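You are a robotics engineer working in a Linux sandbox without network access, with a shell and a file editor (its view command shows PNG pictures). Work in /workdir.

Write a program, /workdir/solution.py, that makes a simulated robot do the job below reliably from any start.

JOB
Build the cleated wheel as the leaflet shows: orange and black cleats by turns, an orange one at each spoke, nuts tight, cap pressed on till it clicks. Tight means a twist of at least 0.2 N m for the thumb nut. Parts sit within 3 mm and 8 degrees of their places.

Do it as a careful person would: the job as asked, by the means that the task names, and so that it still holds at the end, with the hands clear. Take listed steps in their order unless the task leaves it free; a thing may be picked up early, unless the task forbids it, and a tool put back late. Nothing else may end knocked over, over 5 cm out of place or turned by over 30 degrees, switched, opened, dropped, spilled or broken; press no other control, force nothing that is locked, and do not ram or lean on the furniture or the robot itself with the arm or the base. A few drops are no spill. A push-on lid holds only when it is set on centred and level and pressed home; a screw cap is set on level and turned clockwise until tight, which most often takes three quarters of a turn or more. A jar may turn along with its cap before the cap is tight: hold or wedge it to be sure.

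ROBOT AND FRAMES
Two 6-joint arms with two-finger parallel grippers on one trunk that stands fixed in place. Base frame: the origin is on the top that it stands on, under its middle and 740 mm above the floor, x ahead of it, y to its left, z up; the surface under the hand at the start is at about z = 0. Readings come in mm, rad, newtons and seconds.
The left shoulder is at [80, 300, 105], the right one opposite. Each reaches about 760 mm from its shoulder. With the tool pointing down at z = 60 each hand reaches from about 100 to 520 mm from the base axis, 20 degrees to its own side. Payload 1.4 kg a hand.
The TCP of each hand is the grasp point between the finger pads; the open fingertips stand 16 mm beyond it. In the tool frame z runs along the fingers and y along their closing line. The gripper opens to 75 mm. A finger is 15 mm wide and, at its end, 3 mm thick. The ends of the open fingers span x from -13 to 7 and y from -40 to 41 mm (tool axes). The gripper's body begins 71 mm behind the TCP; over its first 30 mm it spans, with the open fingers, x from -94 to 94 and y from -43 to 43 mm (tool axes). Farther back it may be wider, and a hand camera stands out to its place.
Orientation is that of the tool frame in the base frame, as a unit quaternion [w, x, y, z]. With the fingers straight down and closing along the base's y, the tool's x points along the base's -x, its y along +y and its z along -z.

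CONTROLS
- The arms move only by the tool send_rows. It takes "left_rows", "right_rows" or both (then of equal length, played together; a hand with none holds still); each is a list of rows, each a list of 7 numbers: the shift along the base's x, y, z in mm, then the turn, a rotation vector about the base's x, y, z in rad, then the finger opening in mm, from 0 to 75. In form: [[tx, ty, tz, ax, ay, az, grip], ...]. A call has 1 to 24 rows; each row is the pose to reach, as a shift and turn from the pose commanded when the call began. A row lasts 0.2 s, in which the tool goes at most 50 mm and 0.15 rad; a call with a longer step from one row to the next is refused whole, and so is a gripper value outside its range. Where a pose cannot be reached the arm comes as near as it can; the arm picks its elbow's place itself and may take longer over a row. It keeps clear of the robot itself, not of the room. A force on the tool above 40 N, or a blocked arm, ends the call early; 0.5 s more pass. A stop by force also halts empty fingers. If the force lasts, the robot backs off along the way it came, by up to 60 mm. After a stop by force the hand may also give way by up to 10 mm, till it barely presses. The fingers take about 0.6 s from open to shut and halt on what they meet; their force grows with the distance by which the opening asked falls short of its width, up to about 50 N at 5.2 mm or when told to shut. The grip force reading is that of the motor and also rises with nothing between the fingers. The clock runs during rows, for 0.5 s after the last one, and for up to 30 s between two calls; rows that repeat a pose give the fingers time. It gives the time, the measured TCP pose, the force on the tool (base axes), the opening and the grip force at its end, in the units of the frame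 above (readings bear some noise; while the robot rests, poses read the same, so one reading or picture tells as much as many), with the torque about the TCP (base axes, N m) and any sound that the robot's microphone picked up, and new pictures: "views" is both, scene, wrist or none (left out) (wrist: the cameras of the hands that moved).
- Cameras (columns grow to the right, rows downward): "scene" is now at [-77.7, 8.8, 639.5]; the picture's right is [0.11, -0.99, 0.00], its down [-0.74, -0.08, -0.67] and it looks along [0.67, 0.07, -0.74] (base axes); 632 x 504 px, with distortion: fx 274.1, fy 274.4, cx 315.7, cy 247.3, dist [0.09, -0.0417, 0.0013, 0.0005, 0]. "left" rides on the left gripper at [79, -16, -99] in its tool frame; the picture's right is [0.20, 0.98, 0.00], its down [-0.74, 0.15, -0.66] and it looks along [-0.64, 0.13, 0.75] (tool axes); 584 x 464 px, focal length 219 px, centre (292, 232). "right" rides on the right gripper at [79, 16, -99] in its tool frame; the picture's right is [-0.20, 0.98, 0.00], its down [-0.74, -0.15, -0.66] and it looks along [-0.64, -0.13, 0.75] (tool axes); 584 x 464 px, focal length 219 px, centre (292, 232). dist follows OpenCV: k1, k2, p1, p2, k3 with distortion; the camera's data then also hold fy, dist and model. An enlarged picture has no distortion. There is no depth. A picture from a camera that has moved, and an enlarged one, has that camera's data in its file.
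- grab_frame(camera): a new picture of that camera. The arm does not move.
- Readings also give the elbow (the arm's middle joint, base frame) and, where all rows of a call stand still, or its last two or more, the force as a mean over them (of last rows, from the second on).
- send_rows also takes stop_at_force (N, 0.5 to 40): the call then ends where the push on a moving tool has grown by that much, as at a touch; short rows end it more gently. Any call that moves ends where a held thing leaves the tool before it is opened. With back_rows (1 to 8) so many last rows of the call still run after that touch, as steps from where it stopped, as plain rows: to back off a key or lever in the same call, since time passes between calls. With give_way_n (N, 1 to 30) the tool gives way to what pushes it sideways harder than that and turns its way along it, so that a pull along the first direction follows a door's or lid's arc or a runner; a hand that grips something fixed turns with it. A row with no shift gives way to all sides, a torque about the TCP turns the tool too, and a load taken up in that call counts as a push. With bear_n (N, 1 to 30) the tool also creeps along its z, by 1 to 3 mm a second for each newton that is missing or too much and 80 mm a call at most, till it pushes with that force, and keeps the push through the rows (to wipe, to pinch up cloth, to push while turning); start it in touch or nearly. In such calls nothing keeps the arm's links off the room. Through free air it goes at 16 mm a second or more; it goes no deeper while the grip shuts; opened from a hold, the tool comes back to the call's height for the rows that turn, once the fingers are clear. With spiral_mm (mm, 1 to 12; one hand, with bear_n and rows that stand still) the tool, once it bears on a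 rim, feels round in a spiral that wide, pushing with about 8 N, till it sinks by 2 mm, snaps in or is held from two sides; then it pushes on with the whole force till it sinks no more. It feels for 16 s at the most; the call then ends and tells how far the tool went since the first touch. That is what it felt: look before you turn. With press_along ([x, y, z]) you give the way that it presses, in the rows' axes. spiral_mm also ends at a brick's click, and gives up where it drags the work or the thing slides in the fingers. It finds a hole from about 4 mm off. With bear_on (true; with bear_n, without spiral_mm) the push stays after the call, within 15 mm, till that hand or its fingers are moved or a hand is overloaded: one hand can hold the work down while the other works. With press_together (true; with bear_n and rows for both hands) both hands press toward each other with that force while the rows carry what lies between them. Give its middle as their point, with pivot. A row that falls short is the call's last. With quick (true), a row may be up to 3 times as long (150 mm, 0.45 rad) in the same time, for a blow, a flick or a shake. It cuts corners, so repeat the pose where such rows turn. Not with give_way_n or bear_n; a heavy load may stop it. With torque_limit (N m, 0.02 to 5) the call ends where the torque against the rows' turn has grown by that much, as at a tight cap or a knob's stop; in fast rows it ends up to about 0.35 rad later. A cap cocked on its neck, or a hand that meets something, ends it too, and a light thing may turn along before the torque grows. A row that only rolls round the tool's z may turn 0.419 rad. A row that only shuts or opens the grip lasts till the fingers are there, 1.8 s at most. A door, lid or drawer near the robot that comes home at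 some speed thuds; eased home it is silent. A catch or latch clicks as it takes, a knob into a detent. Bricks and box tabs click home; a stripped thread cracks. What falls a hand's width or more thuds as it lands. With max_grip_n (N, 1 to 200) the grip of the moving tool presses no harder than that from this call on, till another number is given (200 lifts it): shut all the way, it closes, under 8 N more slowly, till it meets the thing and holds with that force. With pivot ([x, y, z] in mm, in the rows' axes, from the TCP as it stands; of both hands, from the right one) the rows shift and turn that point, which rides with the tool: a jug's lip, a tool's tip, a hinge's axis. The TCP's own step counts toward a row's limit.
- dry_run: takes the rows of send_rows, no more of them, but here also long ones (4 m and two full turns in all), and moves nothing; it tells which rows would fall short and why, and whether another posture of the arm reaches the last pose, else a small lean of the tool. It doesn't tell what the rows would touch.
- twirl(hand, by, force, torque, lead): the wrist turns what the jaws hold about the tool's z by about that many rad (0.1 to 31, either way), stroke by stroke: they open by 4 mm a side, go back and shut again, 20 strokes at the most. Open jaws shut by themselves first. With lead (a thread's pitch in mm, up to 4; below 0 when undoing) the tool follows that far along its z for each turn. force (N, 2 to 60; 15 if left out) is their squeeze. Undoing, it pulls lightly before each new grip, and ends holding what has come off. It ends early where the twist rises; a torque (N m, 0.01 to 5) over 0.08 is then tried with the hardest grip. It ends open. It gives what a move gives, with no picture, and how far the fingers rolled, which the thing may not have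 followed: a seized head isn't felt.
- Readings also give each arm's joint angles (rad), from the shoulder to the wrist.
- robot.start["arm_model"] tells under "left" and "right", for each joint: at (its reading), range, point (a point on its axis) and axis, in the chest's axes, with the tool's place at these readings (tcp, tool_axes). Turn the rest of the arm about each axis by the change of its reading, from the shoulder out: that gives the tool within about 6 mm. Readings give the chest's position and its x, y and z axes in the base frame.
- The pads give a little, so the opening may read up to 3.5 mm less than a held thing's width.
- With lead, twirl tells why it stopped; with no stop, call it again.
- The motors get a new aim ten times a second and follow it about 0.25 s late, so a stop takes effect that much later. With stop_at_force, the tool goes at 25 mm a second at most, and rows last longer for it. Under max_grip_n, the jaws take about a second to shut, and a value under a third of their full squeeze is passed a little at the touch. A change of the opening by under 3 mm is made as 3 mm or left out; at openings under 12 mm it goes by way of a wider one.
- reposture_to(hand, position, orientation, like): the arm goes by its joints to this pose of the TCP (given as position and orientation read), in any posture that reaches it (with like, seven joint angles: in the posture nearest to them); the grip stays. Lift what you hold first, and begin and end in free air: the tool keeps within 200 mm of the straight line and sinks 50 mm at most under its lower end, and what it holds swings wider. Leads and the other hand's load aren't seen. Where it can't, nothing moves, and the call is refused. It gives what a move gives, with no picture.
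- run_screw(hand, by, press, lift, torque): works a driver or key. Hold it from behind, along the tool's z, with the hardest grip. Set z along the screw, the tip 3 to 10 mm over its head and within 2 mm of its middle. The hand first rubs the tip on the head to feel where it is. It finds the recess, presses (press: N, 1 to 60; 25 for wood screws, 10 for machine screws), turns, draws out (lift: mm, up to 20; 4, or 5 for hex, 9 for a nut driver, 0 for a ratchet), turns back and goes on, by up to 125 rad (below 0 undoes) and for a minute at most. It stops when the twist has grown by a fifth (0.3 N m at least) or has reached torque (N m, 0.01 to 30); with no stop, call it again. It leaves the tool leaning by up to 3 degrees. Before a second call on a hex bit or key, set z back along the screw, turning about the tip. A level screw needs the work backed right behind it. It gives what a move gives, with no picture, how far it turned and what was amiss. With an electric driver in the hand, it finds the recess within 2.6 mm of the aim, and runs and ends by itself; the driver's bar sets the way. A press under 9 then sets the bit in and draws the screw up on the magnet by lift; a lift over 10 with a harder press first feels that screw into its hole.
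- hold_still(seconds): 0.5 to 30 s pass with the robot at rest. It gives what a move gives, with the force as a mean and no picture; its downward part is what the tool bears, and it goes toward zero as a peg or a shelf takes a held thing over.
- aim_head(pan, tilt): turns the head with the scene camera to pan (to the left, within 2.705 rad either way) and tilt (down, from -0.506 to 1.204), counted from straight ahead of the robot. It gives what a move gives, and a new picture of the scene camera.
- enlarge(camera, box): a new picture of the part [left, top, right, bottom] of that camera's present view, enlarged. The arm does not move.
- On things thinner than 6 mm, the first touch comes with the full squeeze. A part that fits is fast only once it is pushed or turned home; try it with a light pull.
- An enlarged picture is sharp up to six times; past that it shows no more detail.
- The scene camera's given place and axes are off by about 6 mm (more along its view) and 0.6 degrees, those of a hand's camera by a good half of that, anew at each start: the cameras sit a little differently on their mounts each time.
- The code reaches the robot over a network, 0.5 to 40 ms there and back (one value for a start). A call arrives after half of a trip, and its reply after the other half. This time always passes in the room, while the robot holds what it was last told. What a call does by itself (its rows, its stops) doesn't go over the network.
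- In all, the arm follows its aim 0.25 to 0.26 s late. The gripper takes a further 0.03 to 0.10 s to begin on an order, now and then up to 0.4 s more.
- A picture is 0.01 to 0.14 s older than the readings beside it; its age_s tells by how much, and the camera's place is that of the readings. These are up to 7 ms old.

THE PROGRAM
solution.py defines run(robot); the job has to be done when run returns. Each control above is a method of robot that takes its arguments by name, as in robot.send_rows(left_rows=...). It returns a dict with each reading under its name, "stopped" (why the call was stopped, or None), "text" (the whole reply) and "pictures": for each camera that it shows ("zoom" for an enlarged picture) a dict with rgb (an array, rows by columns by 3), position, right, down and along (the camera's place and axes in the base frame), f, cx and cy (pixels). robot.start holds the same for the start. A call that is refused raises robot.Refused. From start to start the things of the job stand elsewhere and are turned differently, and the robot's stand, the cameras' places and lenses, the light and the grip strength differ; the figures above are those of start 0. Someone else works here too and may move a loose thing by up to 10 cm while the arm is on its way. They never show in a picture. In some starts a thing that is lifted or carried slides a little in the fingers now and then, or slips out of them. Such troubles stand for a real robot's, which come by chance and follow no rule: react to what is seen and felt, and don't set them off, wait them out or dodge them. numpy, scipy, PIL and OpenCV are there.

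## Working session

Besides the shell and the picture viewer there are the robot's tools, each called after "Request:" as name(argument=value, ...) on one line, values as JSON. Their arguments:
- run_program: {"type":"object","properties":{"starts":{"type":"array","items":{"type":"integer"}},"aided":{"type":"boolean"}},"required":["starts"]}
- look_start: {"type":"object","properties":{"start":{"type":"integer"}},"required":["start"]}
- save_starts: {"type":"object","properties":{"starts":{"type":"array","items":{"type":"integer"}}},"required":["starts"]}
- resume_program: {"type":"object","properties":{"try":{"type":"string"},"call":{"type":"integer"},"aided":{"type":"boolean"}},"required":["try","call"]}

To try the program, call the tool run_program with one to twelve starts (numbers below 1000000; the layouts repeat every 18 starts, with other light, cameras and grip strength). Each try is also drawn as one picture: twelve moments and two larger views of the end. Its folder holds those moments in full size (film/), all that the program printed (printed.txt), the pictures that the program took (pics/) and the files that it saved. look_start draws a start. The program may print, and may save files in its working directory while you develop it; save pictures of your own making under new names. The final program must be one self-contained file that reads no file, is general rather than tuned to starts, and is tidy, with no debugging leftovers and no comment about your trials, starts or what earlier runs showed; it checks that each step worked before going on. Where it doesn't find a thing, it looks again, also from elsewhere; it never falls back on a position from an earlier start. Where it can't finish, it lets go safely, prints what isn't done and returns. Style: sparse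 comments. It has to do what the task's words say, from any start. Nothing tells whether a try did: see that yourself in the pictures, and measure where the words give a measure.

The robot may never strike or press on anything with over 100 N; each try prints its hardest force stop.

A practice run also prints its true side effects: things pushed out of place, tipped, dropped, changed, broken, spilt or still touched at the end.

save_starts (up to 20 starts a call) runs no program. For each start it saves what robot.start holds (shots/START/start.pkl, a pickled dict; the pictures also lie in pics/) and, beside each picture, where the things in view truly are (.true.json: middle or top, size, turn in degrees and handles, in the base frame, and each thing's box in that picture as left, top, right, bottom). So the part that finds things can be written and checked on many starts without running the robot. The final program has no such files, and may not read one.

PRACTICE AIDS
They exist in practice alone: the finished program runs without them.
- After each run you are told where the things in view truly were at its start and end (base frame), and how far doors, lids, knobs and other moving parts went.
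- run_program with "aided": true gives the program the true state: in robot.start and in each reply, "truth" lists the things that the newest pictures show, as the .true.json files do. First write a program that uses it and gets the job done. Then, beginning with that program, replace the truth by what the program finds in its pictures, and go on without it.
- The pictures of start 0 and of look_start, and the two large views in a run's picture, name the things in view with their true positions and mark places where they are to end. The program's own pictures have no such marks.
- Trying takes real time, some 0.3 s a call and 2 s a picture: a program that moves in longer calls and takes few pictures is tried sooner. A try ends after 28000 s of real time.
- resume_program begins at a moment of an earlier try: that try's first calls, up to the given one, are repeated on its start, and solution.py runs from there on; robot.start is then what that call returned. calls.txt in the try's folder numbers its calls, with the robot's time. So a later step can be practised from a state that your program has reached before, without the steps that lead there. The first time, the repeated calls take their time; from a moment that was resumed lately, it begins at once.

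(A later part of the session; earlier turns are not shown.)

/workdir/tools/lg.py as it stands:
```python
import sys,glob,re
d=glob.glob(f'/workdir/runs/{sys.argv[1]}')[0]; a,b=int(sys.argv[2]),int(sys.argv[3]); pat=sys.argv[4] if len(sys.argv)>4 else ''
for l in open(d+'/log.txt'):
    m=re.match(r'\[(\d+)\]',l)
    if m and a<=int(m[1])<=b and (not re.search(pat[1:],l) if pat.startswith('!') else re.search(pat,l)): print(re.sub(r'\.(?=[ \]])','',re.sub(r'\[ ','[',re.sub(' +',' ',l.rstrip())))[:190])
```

Request:
run_program(starts=[246,241,237,242], aided=true)

```text
start 246: the program ran to its end; ended at 2617 s after 2302 calls; force stops 0; side effects: none; picture: runs/079_start246/film.png
truly, at the start (base frame, mm): wheel drum middle [229.0, 211.0, 23.0], turned -86.0 degrees; tall cleat middle [156.0, -224.0, 27.0], turned -66.0 degrees; low cleat middle [196.0, -316.0, 27.0], turned -66.0 degrees; tall cleat middle [176.0, -270.0, 27.0], turned -66.0 degrees; low cleat middle [216.0, -361.0, 27.0], turned -66.0 degrees; tall cleat middle [202.0, -204.0, 27.0], turned -66.0 degrees; low cleat middle [242.0, -295.0, 27.0], turned -66.0 degrees; tall cleat middle [222.0, -250.0, 27.0], turned -66.0 degrees; low cleat middle [262.0, -341.0, 27.0], turned -66.0 degrees; tall cleat middle [247.0, -184.0, 27.0], turned -66.0 degrees; low cleat middle [288.0, -275.0, 27.0], turned -66.0 degrees; tall cleat middle [267.0, -230.0, 27.0], turned -66.0 degrees; low cleat middle [308.0, -321.0, 27.0], turned -66.0 degrees; clamp plate middle [195.0, 391.0, 8.0], turned -89.0 degrees; flanged bearing middle [513.0, 319.0, 11.0], turned -73.0 degrees; thumb nut middle [436.0, -327.0, 13.0], turned -74.0 degrees
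truly, at the end (base frame, mm): wheel drum middle [275.0, -75.0, 58.0], turned -90.0 degrees; tall cleat middle [314.0, -143.0, 58.0], turned -59.0 degrees; low cleat middle [206.0, 163.0, 7.0], turned 146.0 degrees; tall cleat middle [353.0, -75.0, 58.0], turned 0.0 degrees; low cleat middle [340.0, -112.0, 58.0], turned -29.0 degrees; tall cleat middle [236.0, -143.0, 58.0], turned -120.0 degrees; low cleat middle [274.0, -150.0, 58.0], turned -93.0 degrees; tall cleat middle [197.0, -75.0, 58.0], turned 180.0 degrees; low cleat middle [275.0, 0.0, 58.0], turned 93.0 degrees; tall cleat middle [236.0, -7.0, 58.0], turned 120.0 degrees; low cleat middle [209.0, -113.0, 58.0], turned -150.0 degrees; tall cleat middle [314.0, -7.0, 58.0], turned 60.0 degrees; low cleat middle [340.0, -38.0, 58.0], turned 30.0 degrees; clamp plate middle [274.0, -75.0, 89.0], turned 150.0 degrees; flanged bearing middle [275.0, -75.0, 96.0], turned -126.0 degrees; thumb nut middle [223.0, 123.0, 11.0], turned 106.0 degrees
skipped black cleat
skipped thumb nut
skipped thumb nut

start 241: the program ran to its end; ended at 2143 s after 1920 calls; force stops 0; side effects: none; picture: runs/079_start241/film.png
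truly, at the start (base frame, mm): wheel drum middle [236.0, 235.0, 23.0], turned -90.0 degrees; tall cleat middle [157.0, -214.0, 27.0], turned -75.0 degrees; low cleat middle [184.0, -310.0, 27.0], turned -75.0 degrees; tall cleat middle [171.0, -262.0, 27.0], turned -75.0 degrees; low cleat middle [197.0, -358.0, 27.0], turned -75.0 degrees; tall cleat middle [206.0, -200.0, 27.0], turned -75.0 degrees; low cleat middle [232.0, -297.0, 27.0], turned -75.0 degrees; tall cleat middle [219.0, -249.0, 27.0], turned -75.0 degrees; low cleat middle [245.0, -345.0, 27.0], turned -75.0 degrees; tall cleat middle [254.0, -187.0, 27.0], turned -75.0 degrees; low cleat middle [280.0, -284.0, 27.0], turned -75.0 degrees; tall cleat middle [267.0, -235.0, 27.0], turned -75.0 degrees; low cleat middle [294.0, -332.0, 27.0], turned -75.0 degrees; clamp plate middle [319.0, 447.0, 8.0], turned -125.0 degrees; flanged bearing middle [470.0, 357.0, 11.0], turned -97.0 degrees; thumb nut middle [402.0, -359.0, 13.0], turned -128.0 degrees
truly, at the end (base frame, mm): wheel drum middle [275.0, -75.0, 58.0], turned -90.0 degrees; tall cleat middle [235.0, -7.0, 58.0], turned 120.0 degrees; low cleat middle [275.0, -150.0, 58.0], turned -90.0 degrees; tall cleat middle [236.0, -143.0, 58.0], turned -120.0 degrees; low cleat middle [340.0, -37.0, 58.0], turned 30.0 degrees; tall cleat middle [314.0, -143.0, 58.0], turned -60.0 degrees; low cleat middle [341.0, -112.0, 58.0], turned -29.0 degrees; tall cleat middle [197.0, -75.0, 58.0], turned 179.0 degrees; low cleat middle [274.0, 0.0, 58.0], turned 92.0 degrees; tall cleat middle [314.0, -7.0, 58.0], turned 59.0 degrees; low cleat middle [210.0, -113.0, 58.0], turned -151.0 degrees; tall cleat middle [353.0, -75.0, 58.0], turned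 0.0 degrees; low cleat middle [210.0, -38.0, 58.0], turned 151.0 degrees; clamp plate middle [275.0, -74.0, 89.0], turned 150.0 degrees; flanged bearing middle [275.0, -75.0, 96.0], turned 157.0 degrees; thumb nut middle [299.0, -117.0, 98.0], turned -165.0 degrees

start 237: the program ran to its end; ended at 4827 s after 3508 calls; force stops 0; side effects: none; picture: runs/079_start237/film.png
truly, at the start (base frame, mm): wheel drum middle [228.0, 226.0, 23.0], turned -44.0 degrees; tall cleat middle [331.0, -220.0, 27.0], turned -80.0 degrees; low cleat middle [348.0, -319.0, 27.0], turned -80.0 degrees; tall cleat middle [339.0, -270.0, 27.0], turned -80.0 degrees; low cleat middle [357.0, -368.0, 27.0], turned -80.0 degrees; tall cleat middle [380.0, -212.0, 27.0], turned -80.0 degrees; low cleat middle [397.0, -310.0, 27.0], turned -80.0 degrees; tall cleat middle [389.0, -261.0, 27.0], turned -80.0 degrees; low cleat middle [406.0, -360.0, 27.0], turned -80.0 degrees; tall cleat middle [429.0, -203.0, 27.0], turned -80.0 degrees; low cleat middle [447.0, -302.0, 27.0], turned -80.0 degrees; tall cleat middle [438.0, -252.0, 27.0], turned -80.0 degrees; low cleat middle [455.0, -351.0, 27.0], turned -80.0 degrees; clamp plate middle [377.0, 447.0, 8.0], turned -82.0 degrees; flanged bearing middle [425.0, 301.0, 11.0], turned -76.0 degrees; thumb nut middle [147.0, -456.0, 13.0], turned -104.0 degrees
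truly, at the end (base frame, mm): wheel drum middle [275.0, -75.0, 58.0], turned -90.0 degrees; tall cleat middle [236.0, -7.0, 58.0], turned 120.0 degrees; low cleat middle [340.0, -113.0, 58.0], turned -30.0 degrees; tall cleat middle [354.0, -75.0, 58.0], turned -1.0 degrees; low cleat middle [275.0, -150.0, 58.0], turned -91.0 degrees; tall cleat middle [197.0, -75.0, 58.0], turned 180.0 degrees; low cleat middle [210.0, -112.0, 58.0], turned -147.0 degrees; tall cleat middle [315.0, -7.0, 58.0], turned 58.0 degrees; low cleat middle [340.0, -38.0, 58.0], turned 29.0 degrees; tall cleat middle [236.0, -142.0, 58.0], turned -121.0 degrees; low cleat middle [263.0, -203.0, 23.0], turned -163.0 degrees; tall cleat middle [314.0, -143.0, 58.0], turned -59.0 degrees; low cleat middle [276.0, 0.0, 58.0], turned 92.0 degrees; clamp plate middle [275.0, -75.0, 89.0], turned 150.0 degrees; flanged bearing middle [275.0, -75.0, 96.0], turned -138.0 degrees; thumb nut middle [299.0, -117.0, 98.0], turned -72.0 degrees
skipped black cleat

start 242: the program ran to its end; ended at 1948 s after 1808 calls; force stops 0; side effects: none; picture: runs/079_start242/film.png
truly, at the start (base frame, mm): wheel drum middle [223.0, 218.0, 23.0], turned -88.0 degrees; tall cleat middle [205.0, -206.0, 27.0], turned -89.0 degrees; low cleat middle [206.0, -306.0, 27.0], turned -89.0 degrees; tall cleat middle [205.0, -256.0, 27.0], turned -89.0 degrees; low cleat middle [206.0, -356.0, 27.0], turned -89.0 degrees; tall cleat middle [255.0, -206.0, 27.0], turned -89.0 degrees; low cleat middle [256.0, -306.0, 27.0], turned -89.0 degrees; tall cleat middle [255.0, -256.0, 27.0], turned -89.0 degrees; low cleat middle [256.0, -356.0, 27.0], turned -89.0 degrees; tall cleat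 middle [305.0, -205.0, 27.0], turned -89.0 degrees; low cleat middle [306.0, -305.0, 27.0], turned -89.0 degrees; tall cleat middle [305.0, -255.0, 27.0], turned -89.0 degrees; low cleat middle [306.0, -355.0, 27.0], turned -89.0 degrees; clamp plate middle [389.0, 438.0, 8.0], turned -83.0 degrees; flanged bearing middle [448.0, 328.0, 11.0], turned -118.0 degrees; thumb nut middle [385.0, -366.0, 13.0], turned -56.0 degrees
truly, at the end (base frame, mm): wheel drum middle [275.0, -75.0, 58.0], turned 151.0 degrees; tall cleat middle [235.0, -8.0, 58.0], turned 121.0 degrees; low cleat middle [209.0, -38.0, 58.0], turned 152.0 degrees; tall cleat middle [197.0, -76.0, 58.0], turned -178.0 degrees; low cleat middle [340.0, -37.0, 58.0], turned 30.0 degrees; tall cleat middle [353.0, -74.0, 58.0], turned 0.0 degrees; low cleat middle [210.0, -114.0, 58.0], turned -149.0 degrees; tall cleat middle [314.0, -7.0, 58.0], turned 60.0 degrees; low cleat middle [274.0, 0.0, 58.0], turned 93.0 degrees; tall cleat middle [315.0, -143.0, 58.0], turned -59.0 degrees; low cleat middle [275.0, -150.0, 58.0], turned -90.0 degrees; tall cleat middle [237.0, -143.0, 58.0], turned -119.0 degrees; low cleat middle [340.0, -112.0, 58.0], turned -30.0 degrees; clamp plate middle [275.0, -75.0, 89.0], turned 150.0 degrees; flanged bearing middle [275.0, -75.0, 96.0], turned 143.0 degrees; thumb nut middle [299.0, -117.0, 98.0], turned -13.0 degrees
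```

```bash
cd /workdir && cp safe_072.py solution.py; for d in runs/079_*; do echo == $d; grep "TROUBLE\|SHOVE\|DROPPED\|FOUND\|Error\|DONE" $d/log.txt | grep -v "TROUBLE dropped" | cut -c1-90 | sed 's/  */ /g; s/err.*//' | tr '\n' ';'; echo; done
```

```text
== runs/079_start237
[115] DROPPED orange cleat [356. -81. 123.];[124] TROUBLE the orange cleat is not in its place;[219] FOUND [ 502.6 -132.6 24.5] ;[419] DROPPED orange cleat [ 320. -148. 120.];[458] FOUND [ 393.2 -179.3 12.2] ;[545] DROPPED orange cleat [ 365. -245. 152.];[581] FOUND [ 415.5 -287.4 16. ] ;[687] DROPPED orange cleat [ 317. -187. 144.];[723] FOUND [ 391.3 -237. 16. ] ;[942] DROPPED black cleat [ 375. -300. 121.];[1007] FOUND [ 347.8 -359.6 35.5] ;[1060] DROPPED black cleat [ 395. -279. 118.];[1124] FOUND [ 397.4 -301.6 20.4] ;[1228] DROPPED black cleat [ 247. -195. 124.];[1999] TROUBLE cannot find the black cleat;[2738] FOUND [521.7 -66.6 8.8] ;[2745] TROUBLE the black cleat is not where it was;[2748] TROUBLE SKIPPED black cleat;[2906] DROPPED thumb nut [ 287. -217. 130.];[2942] FOUND [ 293.8 -282.3 11.5] ;[3084] DROPPED thumb nut [ 412. -384. 93.];[3120] FOUND [ 358.2 -407.6 12.2] ;[3163] TROUBLE the left arm stopped: stopped in row 5 (left hand): the held thing left the;[3201] FOUND [223.2 114.1 12.8] ;[3422] TROUBLE the cap is not where it was;[3461] FOUND [391.2 143.3 7.7] ;[3508] DONE;
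== runs/079_start241
[177] TROUBLE the right arm stopped: stopped in row 3 (right hand): the held thing left th;[213] FOUND [ 339.8 -245.7 6. ] ;[252] TROUBLE the right arm stopped: stopped in row 15 (right hand): the held thing left t;[288] FOUND [ 322.4 -218.4 5.9] ;[467] DROPPED orange cleat [ 228. -153. 123.];[507] FOUND [ 157.3 -155.3 6.4] ;[747] DROPPED black cleat [ 345. -248. 129.];[783] FOUND [ 324.7 -279.2 22.8] ;[1378] DROPPED thumb nut [ 385. -301. 87.];[1414] FOUND [ 395. -319.9 12.5] ;[1540] DROPPED bearing [273. -65. 166.];[1609] FOUND [245.3 -27.8 96.2] ;[1727] DROPPED cap [324. -23. 171.];[1765] FOUND [644.6 372. 14.4] ;[1788] TROUBLE missed the cap;[1830] FOUND [663.6 368.5 14.5] ;[1920] DONE;
== runs/079_start242
[72] DROPPED drum [246. 118. 165.];[80] FOUND [243.7 136.5 23. ] ;[97] TROUBLE the right arm stopped: stopped in row 6 (right hand): the held thing left the;[105] FOUND [242.7 137.8 23. ] ;[220] DROPPED orange cleat [ 332. -175. 126.];[258] FOUND [ 264.5 -165.7 6.2] ;[263] SHOVE [-40. 0. 0.] 61.0 [[0.0, 1.0, 0.0, 333.45], [0.98, -0.0, 0.21, -168.87], [;[270] TROUBLE the orange cleat cannot be gripped where it lies;[312] FOUND [ 228.5 -163.7 6.2] ;[427] DROPPED orange cleat [ 278. -220. 117.];[463] FOUND [ 239.7 -231.5 17.1] ;[737] DROPPED black cleat [ 353. -217. 122.];[774] FOUND [ 348.5 -263.5 22.4] ;[958] DROPPED clamp plate [391. 200. 170.];[966] FOUND [393.4 234.6 3.9] ;[1028] DROPPED thumb nut [300. -32. 138.];[1040] TROUBLE the thumb nut is not in its place;[1076] FOUND [287.9 212. 14.1] ;[1218] DROPPED thumb nut [ 230. -450. 82.];[1254] FOUND [ 251.1 -443.1 11.8] ;[1673] TROUBLE the bearing does not go home;[1808] DONE;
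== runs/079_start246
[64] TROUBLE the drum is not where it was;[71] FOUND [275.1 179.1 23. ] ;[133] DROPPED orange cleat [ 370. -134. 140.];[169] FOUND [ 382.4 -194.4 6.7] ;[212] TROUBLE the right arm stopped: stopped in row 7 (right hand): the held thing left th;[250] FOUND [265.2 92.1 6.6] ;[384] DROPPED orange cleat [ 202. -161. 140.];[422] FOUND [ 172. -129.6 13. ] ;[627] DROPPED black cleat [ 237. -159. 130.];[665] FOUND [ 188.6 -215.8 17.8] ;[752] DROPPED black cleat [ 305. -286. 132.];[789] FOUND [ 219. -333.8 15.5] ;[880] DROPPED black cleat [ 231. -261. 209.];[918] FOUND [ 261.1 -355. 19.5] ;[971] SHOVE [ -31.06 -115.91 0. ] 61.0 [[-0.97, -0.26, 0.0, 159.28], [-0.26, 0.97, 0.0;[979] TROUBLE the right arm stopped: out of reach;[999] SHOVE [ -31.06 -115.91 0. ] 61.0 [[-0.97, -0.26, 0.0, 159.19], [-0.26, 0.97, 0.0;[1007] TROUBLE the black cleat cannot be gripped where it lies;[1049] FOUND [ 140.5 -451. 7.7] ;[1069] DROPPED black cleat [ 217. -442. 140.];[1106] FOUND [ 343.7 -493.1 9.1] ;[1169] TROUBLE the right arm stopped: stopped in row 17 (right hand): the held thing left ;[1209] FOUND [ 353.8 -245.3 6.5] ;[1243] TROUBLE something is in the way to the black cleat;[1246] TROUBLE SKIPPED black cleat;[1423] TROUBLE the left arm stopped: stopped in row 6 (left hand): the held thing left the;[1431] FOUND [192.6 385.8 3.9] ;[1548] DROPPED thumb nut [ 442. -170. 115.];[1584] FOUND [ 453.8 -250.9 11.5] ;[1602] TROUBLE the right arm stopped: stopped in row 7 (right hand): the held thing left t;[1638] FOUND [ 328.7 -274. 11.8] ;[1670] TROUBLE the thumb nut is not where it was;[1670] TROUBLE SKIPPED thumb nut;[1689] DROPPED thumb nut [ 431. -308. 78.];[1726] FOUND [ 508.7 -343.6 12.9] ;[1834] TROUBLE the right arm cannot reach;[1956] DROPPED thumb nut [ 314. -356. 112.];[1992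] FOUND [ 288.2 -410.2 11.7] ;[2007] TROUBLE the right arm stopped: stopped in row 6 (right hand): the held thing left t;[2043] FOUND [ 326. -436.7 12.6] ;[2093] TROUBLE missed the thumb nut;[2096] TROUBLE SKIPPED thumb nut;[2302] DONE;
```

```bash
cd /workdir && python3 tools/lg.py 079_start237 1226 2000 "HULL|KNOCK" | cut -c1-110 | head -24; ls runs/079_start237/hull | sort -n | awk -F. '$1>1228 && $1<1420' | tr '\n' ' '; python3 - <<'E'
import cv2,glob,os,numpy as np
fs=sorted(glob.glob('/workdir/runs/079_start237/hull/*.jpg'),key=lambda f:int(os.path.basename(f)[:-4]))
fs=[f for f in fs if int(os.path.basename(f)[:-4])>1228][:4]
ims=[cv2.imread(f) for f in fs]; w=max(i.shape[1] for i in ims)
cv2.imwrite('/workdir/tmp/a.png',np.vstack([np.pad(i,((0,0),(0,w-i.shape[1]),(0,0))) for i in ims]))
E
```

```text
[1249] HULL black cleat 5 [272 -208 10] 61 merit 0.11 sup 0.28 [332 -228 15]
[1265] HULL black cleat 5 [246 -195 20] 115 merit 0.19 sup 0.36 [339 -277 16]
[1279] HULL black cleat 10 [339 -277 16] 51 merit 0.13 sup 0.32 [341 -278 11]
[1300] HULL black cleat 5 [276 -208 10] 61 merit 0.13 sup 0.29 [330 -229 17]
[1314] HULL black cleat 5 [394 -285 20] 115 merit 0.17 sup 0.32 [454 -343 14]
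[1329] HULL black cleat 10 [454 -343 14] 51 merit 0.14 sup 0.31 [456 -341 11]
[1344] HULL black cleat 5 [276 -75 20] 115 merit 0.12 sup 0.21 [309 -100 90]
[1365] HULL black cleat 5 [60 -568 10] 61 merit 0.08 sup 0.20 [108 -618 43]
[1381] HULL black cleat 5 [384 448 10] 61 merit 0.03 sup 0.11 [370 453 4]
[1401] HULL black cleat 5 [604 -276 10] 61 merit 0.12 sup 0.22 [552 -236 40]
[1414] HULL black cleat 5 [564 -264 10] 61 merit 0.19 sup 0.32 [556 -219 29]
[1429] HULL black cleat 10 [556 -219 29] 51 merit 0.16 sup 0.42 [553 -230 36]
[1445] HULL black cleat 5 [380 452 10] 61 merit 0.03 sup 0.13 [373 439 3]
[1465] HULL black cleat 5 [256 284 10] 61 merit 0.01 sup 0.03 [215 336 54]
[1484] HULL black cleat 5 [544 -256 10] 61 merit 0.18 sup 0.32 [567 -214 30]
[1498] HULL black cleat 10 [567 -214 30] 51 merit 0.23 sup 0.36 [568 -213 21]
[1513] HULL black cleat 5 [536 -428 10] 61 merit 0.00 sup 0.00 [588 -478 54]
[1533] HULL black cleat 5 [512 -248 10] 61 merit 0.14 sup 0.26 [562 -225 21]
[1549] HULL black cleat 5 [528 -364 10] 61 merit 0.03 sup 0.09 [578 -326 47]
[1569] HULL black cleat 5 [64 676 10] 61 merit 0.22 sup 0.33 [43 690 4]
[1583] HULL black cleat 10 [43 690 4] 51 merit 0.25 sup 0.36 [57 690 4]
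[1596] HULL black cleat 5 [12 676 10] 61 merit 0.25 sup 0.36 [52 689 7]
[1609] HULL black cleat 10 [52 689 7] 51 merit 0.28 sup 0.36 [48 688 7]
[1625] HULL black cleat 5 [524 676 10] 61 merit 0.21 sup 0.32 [538 688 4]
1249.jpg 1265.jpg 1279.jpg 1300.jpg 1314.jpg 1329.jpg 1344.jpg 1365.jpg 1381.jpg 1401.jpg 1414.jpg 
```

View /workdir/tmp/a.png

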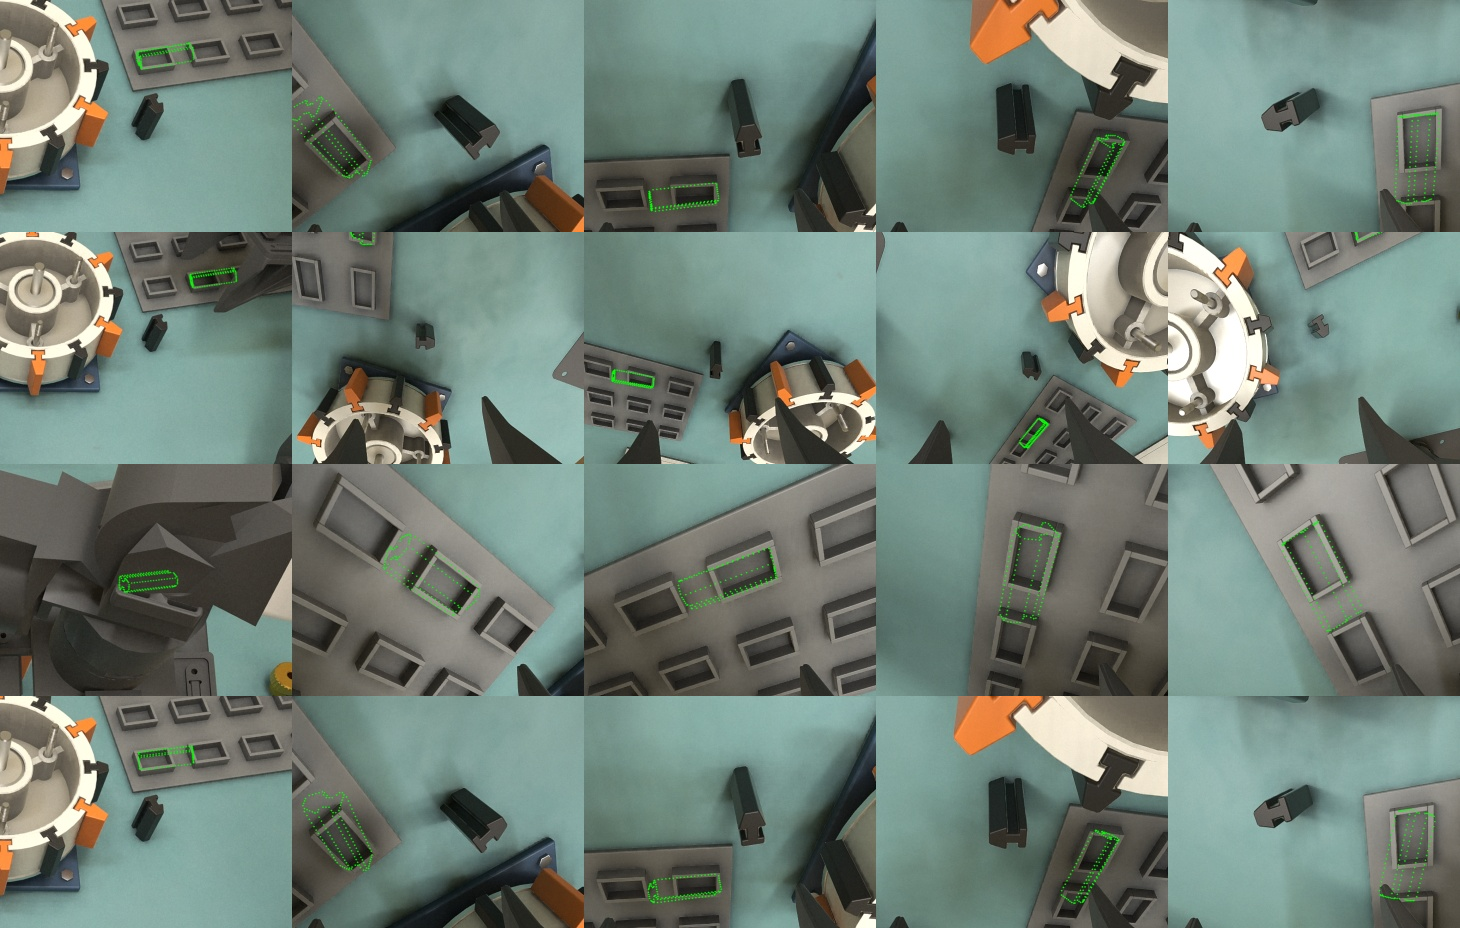

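```bash
cd /workdir && cat p/6b_shots.py; sed -n '/def mask/,/return self.masks/p' p/3_vision.py; ls runs/079_start237/ck | sort -n | tr '\n' ' '; ls tools; ls runs/056_*/data | wc -l
```

```text
# ---------------------------------------------------------------- parts that lie anyhow

VOXEL = 2.5
UNKNOWN = 0.45


class Shot:
    """A picture with its camera's pose and, at every fourth pixel, the depth of the known things in it."""

    def __init__(self, view, camera, robot):
        self.view, self.camera = view, camera
        self.rays = view.rays()[::4, ::4] @ camera[:3, :3].T
        self.depth = self.robot_depth = self.cast(robot, 3)

    def cast(self, solids, margin=0.0):
        return depths(self.camera[:3, 3], self.rays.reshape(-1, 3), solids, margin).reshape(self.rays.shape[:2])

    def furnish(self, known):
        self.depth = np.minimum(self.robot_depth, self.cast(placed(known)))

    def sees(self, P):
        """The rows and columns of points, and which of them are in the picture with nothing in front."""
        P = apply(inv(self.camera), P)
        u, v = np.round(np.clip(self.view.pixel(P), 0, self.view.size - 4)).astype(int).T
        return v, u, self.view.shows(P) & (self.depth[(v + 2) // 4, (u + 2) // 4] > P[:, 2] - 5)

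    def votes(self, P, colour, alike):
        """How much the colour at each point speaks for a part being there, if the solids alike have it too."""
        v, u, seen = self.sees(P)
        likeness = self.view.likeness(colour, norm(P.mean(0) - self.camera[:3, 3]))[v, u]
        explained = np.isfinite(self.cast(alike, 2))[(v + 2) // 4, (u + 2) // 4]
        return np.where(seen, np.minimum(likeness, np.where(explained, UNKNOWN, 1)), UNKNOWN)


def fit_all(shape, T, shots):
    """Fits a shape's edges to several pictures at once. Gives the share of them that are seen, and the pose."""
    edges = []
    for shot in shots:
        eye = (inv(T) @ shot.camera)[:3, 3]
        samples = shape.samples(eye)[::2]
        samples = samples[shot.sees(apply(T, samples[:, :3]))[2]]
        edges.append(samples[~shape.hides(samples[:, :3], eye)] - np.r_[shape.middle, np.zeros(4)])
    T, damping = T @ shift(shape.middle), inv(covariance([3] * 3 + [4 / shape.reach] * 3))
    for width in (2.5, 1.6, 1.0, 0.7):
        prior = damping * (2.5 / width) ** 2
        fits = [shot.view.fit(some, inv(shot.camera) @ T, np.zeros(6), prior, [width])
                for shot, some in zip(shots, edges) if len(some) > 8]
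        pull = sum(((info + prior) @ x for x, info, _ in fits), np.zeros(6))
        T = T @ twist(solve(sum((info for _, info, _ in fits), damping), pull))
    return sum(fit[2].sum() for fit in fits) / (sum(len(fit[2]) for fit in fits) + 40), T @ shift(-shape.middle)


class Hull:
    """The room near a point that several pictures leave for a part, beside the known shapes at their poses."""

    def __init__(self, shape, shots, known, point, radius):
        self.shape, self.shots = shape, shots
        self.corner = np.r_[point[:2] - radius, max(point[2] - radius, -2 * VOXEL)]
        axes = [np.arange(low, high, VOXEL) for low, high in zip(self.corner, point + radius)]
        P = np.stack(np.meshgrid(*axes, indexing='ij'), -1).reshape(-1, 3)
        alike = placed((other, T) for other, T in known if other in lookalikes(shape))
        volume = np.prod([0.1 + 0.9 * shot.votes(P, shape.colours[0][0], alike) for shot in shots], 0) ** (2 / len(shots))
        volume[P[:, 2] < -1] = -0.3
        for other, T in known:
            near = np.flatnonzero(norm(P - apply(T, other.middle), axis=1) < 1.3 * other.reach)
            volume[near[other.holds(apply(inv(T), P[near]))]] = -0.3
        volume = np.pad(volume.reshape([len(axis) for axis in axes])[1:-1, 1:-1, 1:-1], 1)
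        blobs = ndimage.gaussian_filter(np.maximum(volume - 0.5 * UNKNOWN, 1e-3), 2)
        self.seeds = RANDOM.choice(P, 300, p=(blobs ** 4).ravel() / (blobs ** 4).sum())
        self.volume = ndimage.gaussian_filter(volume, 0.6) + 0.3 * blobs

    def filling(self, poses):
        cells = np.round(apply(shift(-self.corner) @ poses / VOXEL, self.shape.body)).astype(int)
        return self.volume.take(np.ravel_multi_index(np.moveaxis(cells, -1, 0), self.volume.shape, mode='clip')).mean(-1)

    def jolted(self, poses, steps):
        return poses @ shift(self.shape.middle) @ twist(steps) @ shift(-self.shape.middle)

    def climb(self):
        """Shifts and turns many poses till the shape lies within the room, and yields the best unlike ones."""
        shape, n = self.shape, len(self.seeds)
        attitudes = rot(np.outer(angles(n), Z)) if shape.big else Rotation.random(n, random_state=RANDOM).as_matrix()
        poses = pose(attitudes, self.seeds) @ shift(-shape.middle)
        for size in np.geomspace(9, 0.8, 36):
            steps = RANDOM.normal(0, size * np.repeat([1, 1.4 / shape.reach], 3), (n, 8, 6))
            steps[:, 0] = 0
            trials = self.jolted(poses[:, None], steps)
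            poses = trials[np.arange(n), self.filling(trials).argmax(1)]
        scores = self.filling(poses)
        for _ in range(50):
            T = poses[scores.argmax()]
            apart = untwist(shift(-shape.middle) @ inv(T @ shape.symmetry)[:, None] @ poses @ shift(shape.middle))
            scores[norm(apart * np.repeat([1, shape.reach / 2], 3), axis=2).min(0) < 5] = -1
            yield T

    def judge(self, T):
        support, T = fit_all(self.shape, T, self.shots)
        return support * max(self.filling(T), 0) ** 0.5, support, T

    def best(self, hints=()):
        """The merit, the support by edges and the pose that suit the pictures best."""
        shape, fits = self.shape, [self.judge(T) for T in (*self.climb(), *hints)]
        place = apply(max(fits, key=lambda fit: fit[0])[2], shape.middle)[0] * (1, 1, 0)
        fits += [self.judge(shift(place) @ turn(Z, yaw) @ rest) for rest in shape.rests for yaw in angles(12)]
        for size in (0, 1, 0, 0.6, 0.3):
            fits = sorted(fits, key=lambda fit: -fit[0])[:3]
            for _, _, T in fits[:3]:
                steps = RANDOM.normal(0, size * np.repeat([2, 3 / self.shape.reach], 3), (8, 6))
                steps[:, 5] += (size == 0) * angles(8)
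                fits += map(self.judge, self.jolted(T, steps))
        return max(fits, key=lambda fit: fit[0])
    def mask(self, colour):
        if not self.masks:
            rgb = cv2.GaussianBlur(self.rgb, (0, 0), 0.6)
            h, s, v = cv2.split(cv2.cvtColor(rgb, cv2.COLOR_RGB2HSV))
            table = (abs(h - 160) < 32) & (s > 0.08) & (s < 0.42) & (v > 55)
            self.masks = {'table': table,
                          'orange': (abs(h - 23) < 11) & (s > 0.5) & (v > 25),
                          'brass': (abs(h - 56) < 23) & (s > 0.46) & (v > 20),
                          'red': (abs(h - 178) > 165) & (s > 0.45) & (v > 35),
                          'blue': (abs(h - 218) < 22) & (s > 0.22) & (v > 30),
                          'pale': (s < 0.36) & (v > 115) & ((h < 90) | (s < 0.06)),
                          'glare': v > 215,
                          'dark': v < 68,
                          'black': (v < 60) & (np.ptp(rgb, axis=2) < 12),
                          'drab': ~table & ((s < 0.4) | (v < 45))}
        return ~self.masks[colour[4:]] if colour.startswith('not ') else self.masks[colour]

    def likeness(self, colour, distance):
        """From 0 to 1 for each pixel. Black is what is grey and much darker than the things round it."""
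        if colour != 'black':
            return cv2.GaussianBlur(np.maximum(self.mask(colour), 0.5 * self.mask('glare')), (0, 0), 1)
        if 'likeness' not in self.masks:
            red, green, blue = cv2.split(cv2.GaussianBlur(self.rgb, (0, 0), 1))
            grey = (green - red < 2 + 0.07 * green) & (red - blue < 4 + 0.6 * green) & (blue - red < 2 + 0.15 * green)
            light = np.clip(np.where(self.mask('table'), 0.8 * green, green), 1, 125)[::8, ::8]
            light = cv2.blur(ndimage.percentile_filter(light, 75, min(int(8 * self.f / distance), 35) | 1), (5, 5))
            self.masks['likeness'] = grey * np.clip((0.85 - green / cv2.resize(light, green.shape[::-1])) / 0.3, 0, 1)
        return self.masks['likeness']
96.pkl 219.pkl 243.pkl 271.pkl 311.pkl 352.pkl 400.pkl 458.pkl 482.pkl 528.pkl 581.pkl 604.pkl 631.pkl 670.pkl 723.pkl 745.pkl 771.pkl 824.pkl 884.pkl 924.pkl 1007.pkl 1042.pkl 1124.pkl 1173.pkl 1210.pkl 2738.pkl 2748.pkl 2799.pkl 2889.pkl 2942.pkl 3064.pkl 3120.pkl 3143.pkl 3201.pkl 3306.pkl 3412.pkl 3461.pkl 3504.pkl __pycache__
build.py
bundle.py
cases.py
collect.py
dbg.py
dims.py
drops.py
ev.sh
fl.sh
flip.py
footdrop.py
full.py
guardmap.py
lg.py
load.py
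lp.py
margins.py
mkfoot.sh
mkres.sh
mont.py
off.py
ov.py
peck.py
pic.py
plans.py
proto.py
push.py
rect.py
res.py
seated.py
side.py
smoke.py
standin.py
sub.py
survey.py
t1.py
t2.py
28
```

```bash
cd /workdir && sed -n '/^class View/,/def pixel/p' p/3_vision.py; cat tools/collect.py | head -50; ls tmp/*.py | tr '\n' ' '; grep -l "cases(" tmp/*.py; python3 tools/lg.py 079_start237 1232 1249 | grep -v "move left" | cut -c1-120 | head -30
```

```text
class View:
    """A picture without distortion, and its pinhole. gain evens out the camera's brightness and colour cast."""

    def __init__(self, picture, gain=None):
        rgb = np.ascontiguousarray(picture['rgb'], 'u1')
        self.f = float(picture['f'])
        self.centre = np.array([picture['cx'], picture['cy']]) - 0.5
        self.size = np.array(rgb.shape[1::-1])
        self.lens = np.array([[self.f, 0, self.centre[0]], [0, self.f, self.centre[1]], [0, 0, 1]])
        self.distortion = np.array(picture.get('dist', np.zeros(5)), float)
        if self.distortion.any():
            rgb = cv2.undistort(rgb, self.lens, self.distortion)
        if gain is None:
            red, green, blue = rgb.transpose(2, 0, 1)
            table = rgb[(green > 1.1 * red) & (green > 0.9 * blue) & (green > 50)]
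            gain = TABLE_COLOUR / np.median(table, 0) if len(table) > 500 else np.ones(3)
        self.gain = gain
        self.rgb = (rgb * gain).astype('f4')
        u, _, v = np.linalg.svd(np.array([picture['right'], picture['down'], picture['along']]).T)
        self.given = pose(u @ v, picture['position'])
        self.tone = np.sqrt(self.rgb + 10) * 10
        self.blurs, self.maps, self.masks = {}, {}, {}

    def pixel(self, P):
import sys,os,re,pickle; sys.path.insert(0,'/workdir/tools')
def run(robot):
    import dbg
    from dbg import S,log,np,St
    rng=np.random.default_rng(int(re.findall(r'\d+',os.getcwd())[-1]))
    NAME={'orange cleat':'tall cleat','black cleat':'low cleat','thumb nut':'thumb nut','bearing':'flanged bearing'}
    def things(): return St.truth['things'] if isinstance(St.truth,dict) else St.truth
    init=S.View.__init__
    def keep(s,p,g=None): init(s,p,g); St.raw={k:p[k] for k in p}
    S.View.__init__=keep
    def snap(job,tag,eye,point,radius):
        v=eye.zoom(point,radius) if radius else eye.whole()
        raw=St.raw; dbg.save(job,tag); return dict(tag=tag,n=St.n,eye=eye.name,raw=raw,gain=v.gain,truth=things())
    @dbg.guard
    def main(r):
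        job=S.Job(r); job.survey(); os.makedirs('data',exist_ok=True)
        steps=job.steps(); slot=steps[1][1][0]
        order=[0,1,2,7,3,9,10,6]
        for k,i in enumerate(order):
            part=job.cleats[i]
            try:
                arm,*rest=job.choose_grip(part,slot); job.pick(part,arm,*rest)
                here=part.middle()
                if k<2:
                    job.set_down(arm,part,job.choose_place(arm,part,slot,True)); continue
                to=S.apply(job.rack.at(),[rng.uniform(-90,90),rng.uniform(-70,70),0])[0]; to[2]=here[2]+rng.uniform(15,60)
                arm.glide(S.up(to[2]-here[2])@arm.at())
                q=arm.reach(S.shift((to-here)*(1,1,0))@arm.at()@S.turn(S.Y,rng.uniform(-.3,.3)))
                poses=arm.commands([q])[:20]; poses=np.array([T for T in poses])
                arm.send(poses[:-3]); 
                arm.opening=float(arm.reading('opening'))+25; arm.send(poses[-3:])
                point=part.middle(); arm.held=None; part.lose(); log('DROPPED',part.shape.name,point.round())
                arm.glide(S.up(30)@arm.at())
            except S.Trouble as e:
                log('TROUBLE',e); job.back_off(part,slot); continue
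            point[2]=15; shots=[]
            job.park_both(); shots+=[snap(job,'head',job.head,point,0),snap(job,'headzoom',job.head,point,110)]
            arm=job.nearest_arm(point)
            for slant in ((0,.65),(.7,0),(0,-.65),(-.3,0)):
                if job.face(arm,point,260,0,slant): shots.append(snap(job,str(slant),arm.eye,point,105))
            pickle.dump(dict(i=i,point=point,shots=shots),open(f'data/{k}.pkl','wb'))
            known=[p.middle() for p in job.cleats if p.found]
            t=[np.array(x['centre']) for s in shots for x in s['truth'] if x['name']==NAME[part.shape.name]]
            t=[c for c in t if min(np.linalg.norm(c-m) for m in known)>10]
            if t:
                c=min(t,key=lambda c:np.linalg.norm(c-point)); job.locate(part,c); log('FOUND',c,(part.middle()-c).round(1))
        job.park_both(); log('DONE')
    main(robot)
tmp/c1.py tmp/c2.py tmp/col.py tmp/cover.py tmp/cover2.py tmp/cover3.py tmp/d1.py tmp/d2.py tmp/d3.py tmp/det.py tmp/e.py tmp/f1.py tmp/f2.py tmp/face.py tmp/face2.py tmp/foot.py tmp/fr.py tmp/fr2.py tmp/g.py tmp/g1.py tmp/g2.py tmp/g3.py tmp/k.py tmp/k2.py tmp/l.py tmp/lf.py tmp/m.py tmp/n3.py tmp/ov.py tmp/ov2.py tmp/p1.py tmp/p2.py tmp/p3.py tmp/p4.py tmp/p5.py tmp/paths.py tmp/r.py tmp/sheet.py tmp/t.py tmp/t1.py tmp/t10.py tmp/t2.py tmp/t3.py tmp/t4.py tmp/t5.py tmp/t6.py tmp/t7.py tmp/t8.py tmp/t9.py [1235] match#742 scene stand sup 0.60 col 1.00 n 237 chi 1.1 [-0.2 -0.4 0.5 -0.7 0.3 -1.3]
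[1235] match#743 scene cleat holder sup 0.81 col 1.00 n 297 chi 1.6 [-0.3 -0.6 0.5 0.8 -0.1 0.2]
[1235] match#744 scene cleat holder loose sup 0.81 col 1.00 n 297 chi 0.3 [-0.3 -0.7 0.6 0.1 -0 -0.3]
[1239] move right 1 [316 -216 95] err [1.4 0.8 -0.7] [1 -1 2 -9 -0 4] F [-0.6 -1.1 0 ]
[1240] match#745 right stand sup 0.53 col 1.00 n 135 chi 0.8 [0.4 -1 0.3 -0.7 -1.6 1.1]
[1240] match#746 right cleat holder sup 0.56 col 1.00 n 103 chi 3.1 [-0.7 -0.7 -1.5 -0.8 1.3 -0.5]
[1240] match#747 right cleat holder loose sup 0.56 col 1.00 n 103 chi 2.1 [-0.7 -0.7 -1.5 -1 1.1 0.1]
[1242] move right 1 [270 -228 104] err [-0.2 -0.3 -0.4] [1 -1 2 -1 3 2] F [1.2 0.3 0.8]
[1243] match#748 right stand sup 0.37 col 1.00 n 116 chi 1.5 [1 0.9 -0.5 -1.2 -2.7 -2.1]
[1243] match#749 right cleat holder sup 0.66 col 1.00 n 138 chi 1.8 [0.4 -1.1 0.7 1.2 1.4 -1.5]
[1243] match#750 right cleat holder loose sup 0.67 col 1.00 n 138 chi 1.2 [0.5 -1.3 1 1.7 0.3 -3.4]
[1245] move right 2 [253 -203 104] err [-1 1.2 0.5] [8 -5 1 1 1 6] F [-0.1 0.4 -0.3]
[1246] match right stand hidden
[1246] match#751 right cleat holder sup 0.72 col 1.00 n 188 chi 0.9 [-0.8 0.4 0.7 0.6 -1.2 1.4]
[1246] match#752 right cleat holder loose sup 0.72 col 1.00 n 188 chi 0.4 [-0.9 0.3 0.8 0.3 -1.6 1.5]
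[1248] move right 1 [283 -235 102] err [0.5 -0.7 -0.4] [-5 5 -1 -0 -2 -8] F [-0.2 -0.4 0.1]
[1249] match right stand hidden
[1249] match#753 right cleat holder sup 0.71 col 1.00 n 99 chi 1.6 [-0.5 -1.1 -0.6 -0.4 0.1 0.2]
[1249] match#754 right cleat holder loose sup 0.72 col 1.00 n 99 chi 0.3 [-0.5 -1.1 -0.4 1 -0.5 -0 ]
[1249] HULL black cleat 5 [272 -208 10] 61 merit 0.11 sup 0.28 [332 -228 15]
[1249] LOCATE black cleat [272 -208 10] False [246.3 -195.1 123.5] [-0.01 -0.01 1 ]
```

```bash
cd /workdir; ls; md5sum solution.py safe_072.py; wc -l p/*.py; ls runs | tail -20
```

```text
p
p_072
p_old34
p_old55
p_old68
p_old71
pics
runs
safe_052.py
safe_055.py
safe_059.py
safe_071.py
safe_072.py
shots
solution.py
src
start0
tmp
tools
cbf49542bd8a15a12eea0d5762724c40  solution.py
cbf49542bd8a15a12eea0d5762724c40  safe_072.py
   145 p/1_geometry.py
   360 p/2_shapes.py
   181 p/3_vision.py
   118 p/4_belief.py
   247 p/5_arm.py
   212 p/6_scene.py
   111 p/6b_shots.py
   237 p/7_paths.py
   562 p/8_job.py
  2173 total
072_start220
072_start221
072_start223
072_start225
072_start227
072_start228
072_start229
072_start231
072_start233
073_start228
073_start233
074_start233
075_start228
076_start228
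077_start228
078_start233
079_start237
079_start241
079_start242
079_start246
```

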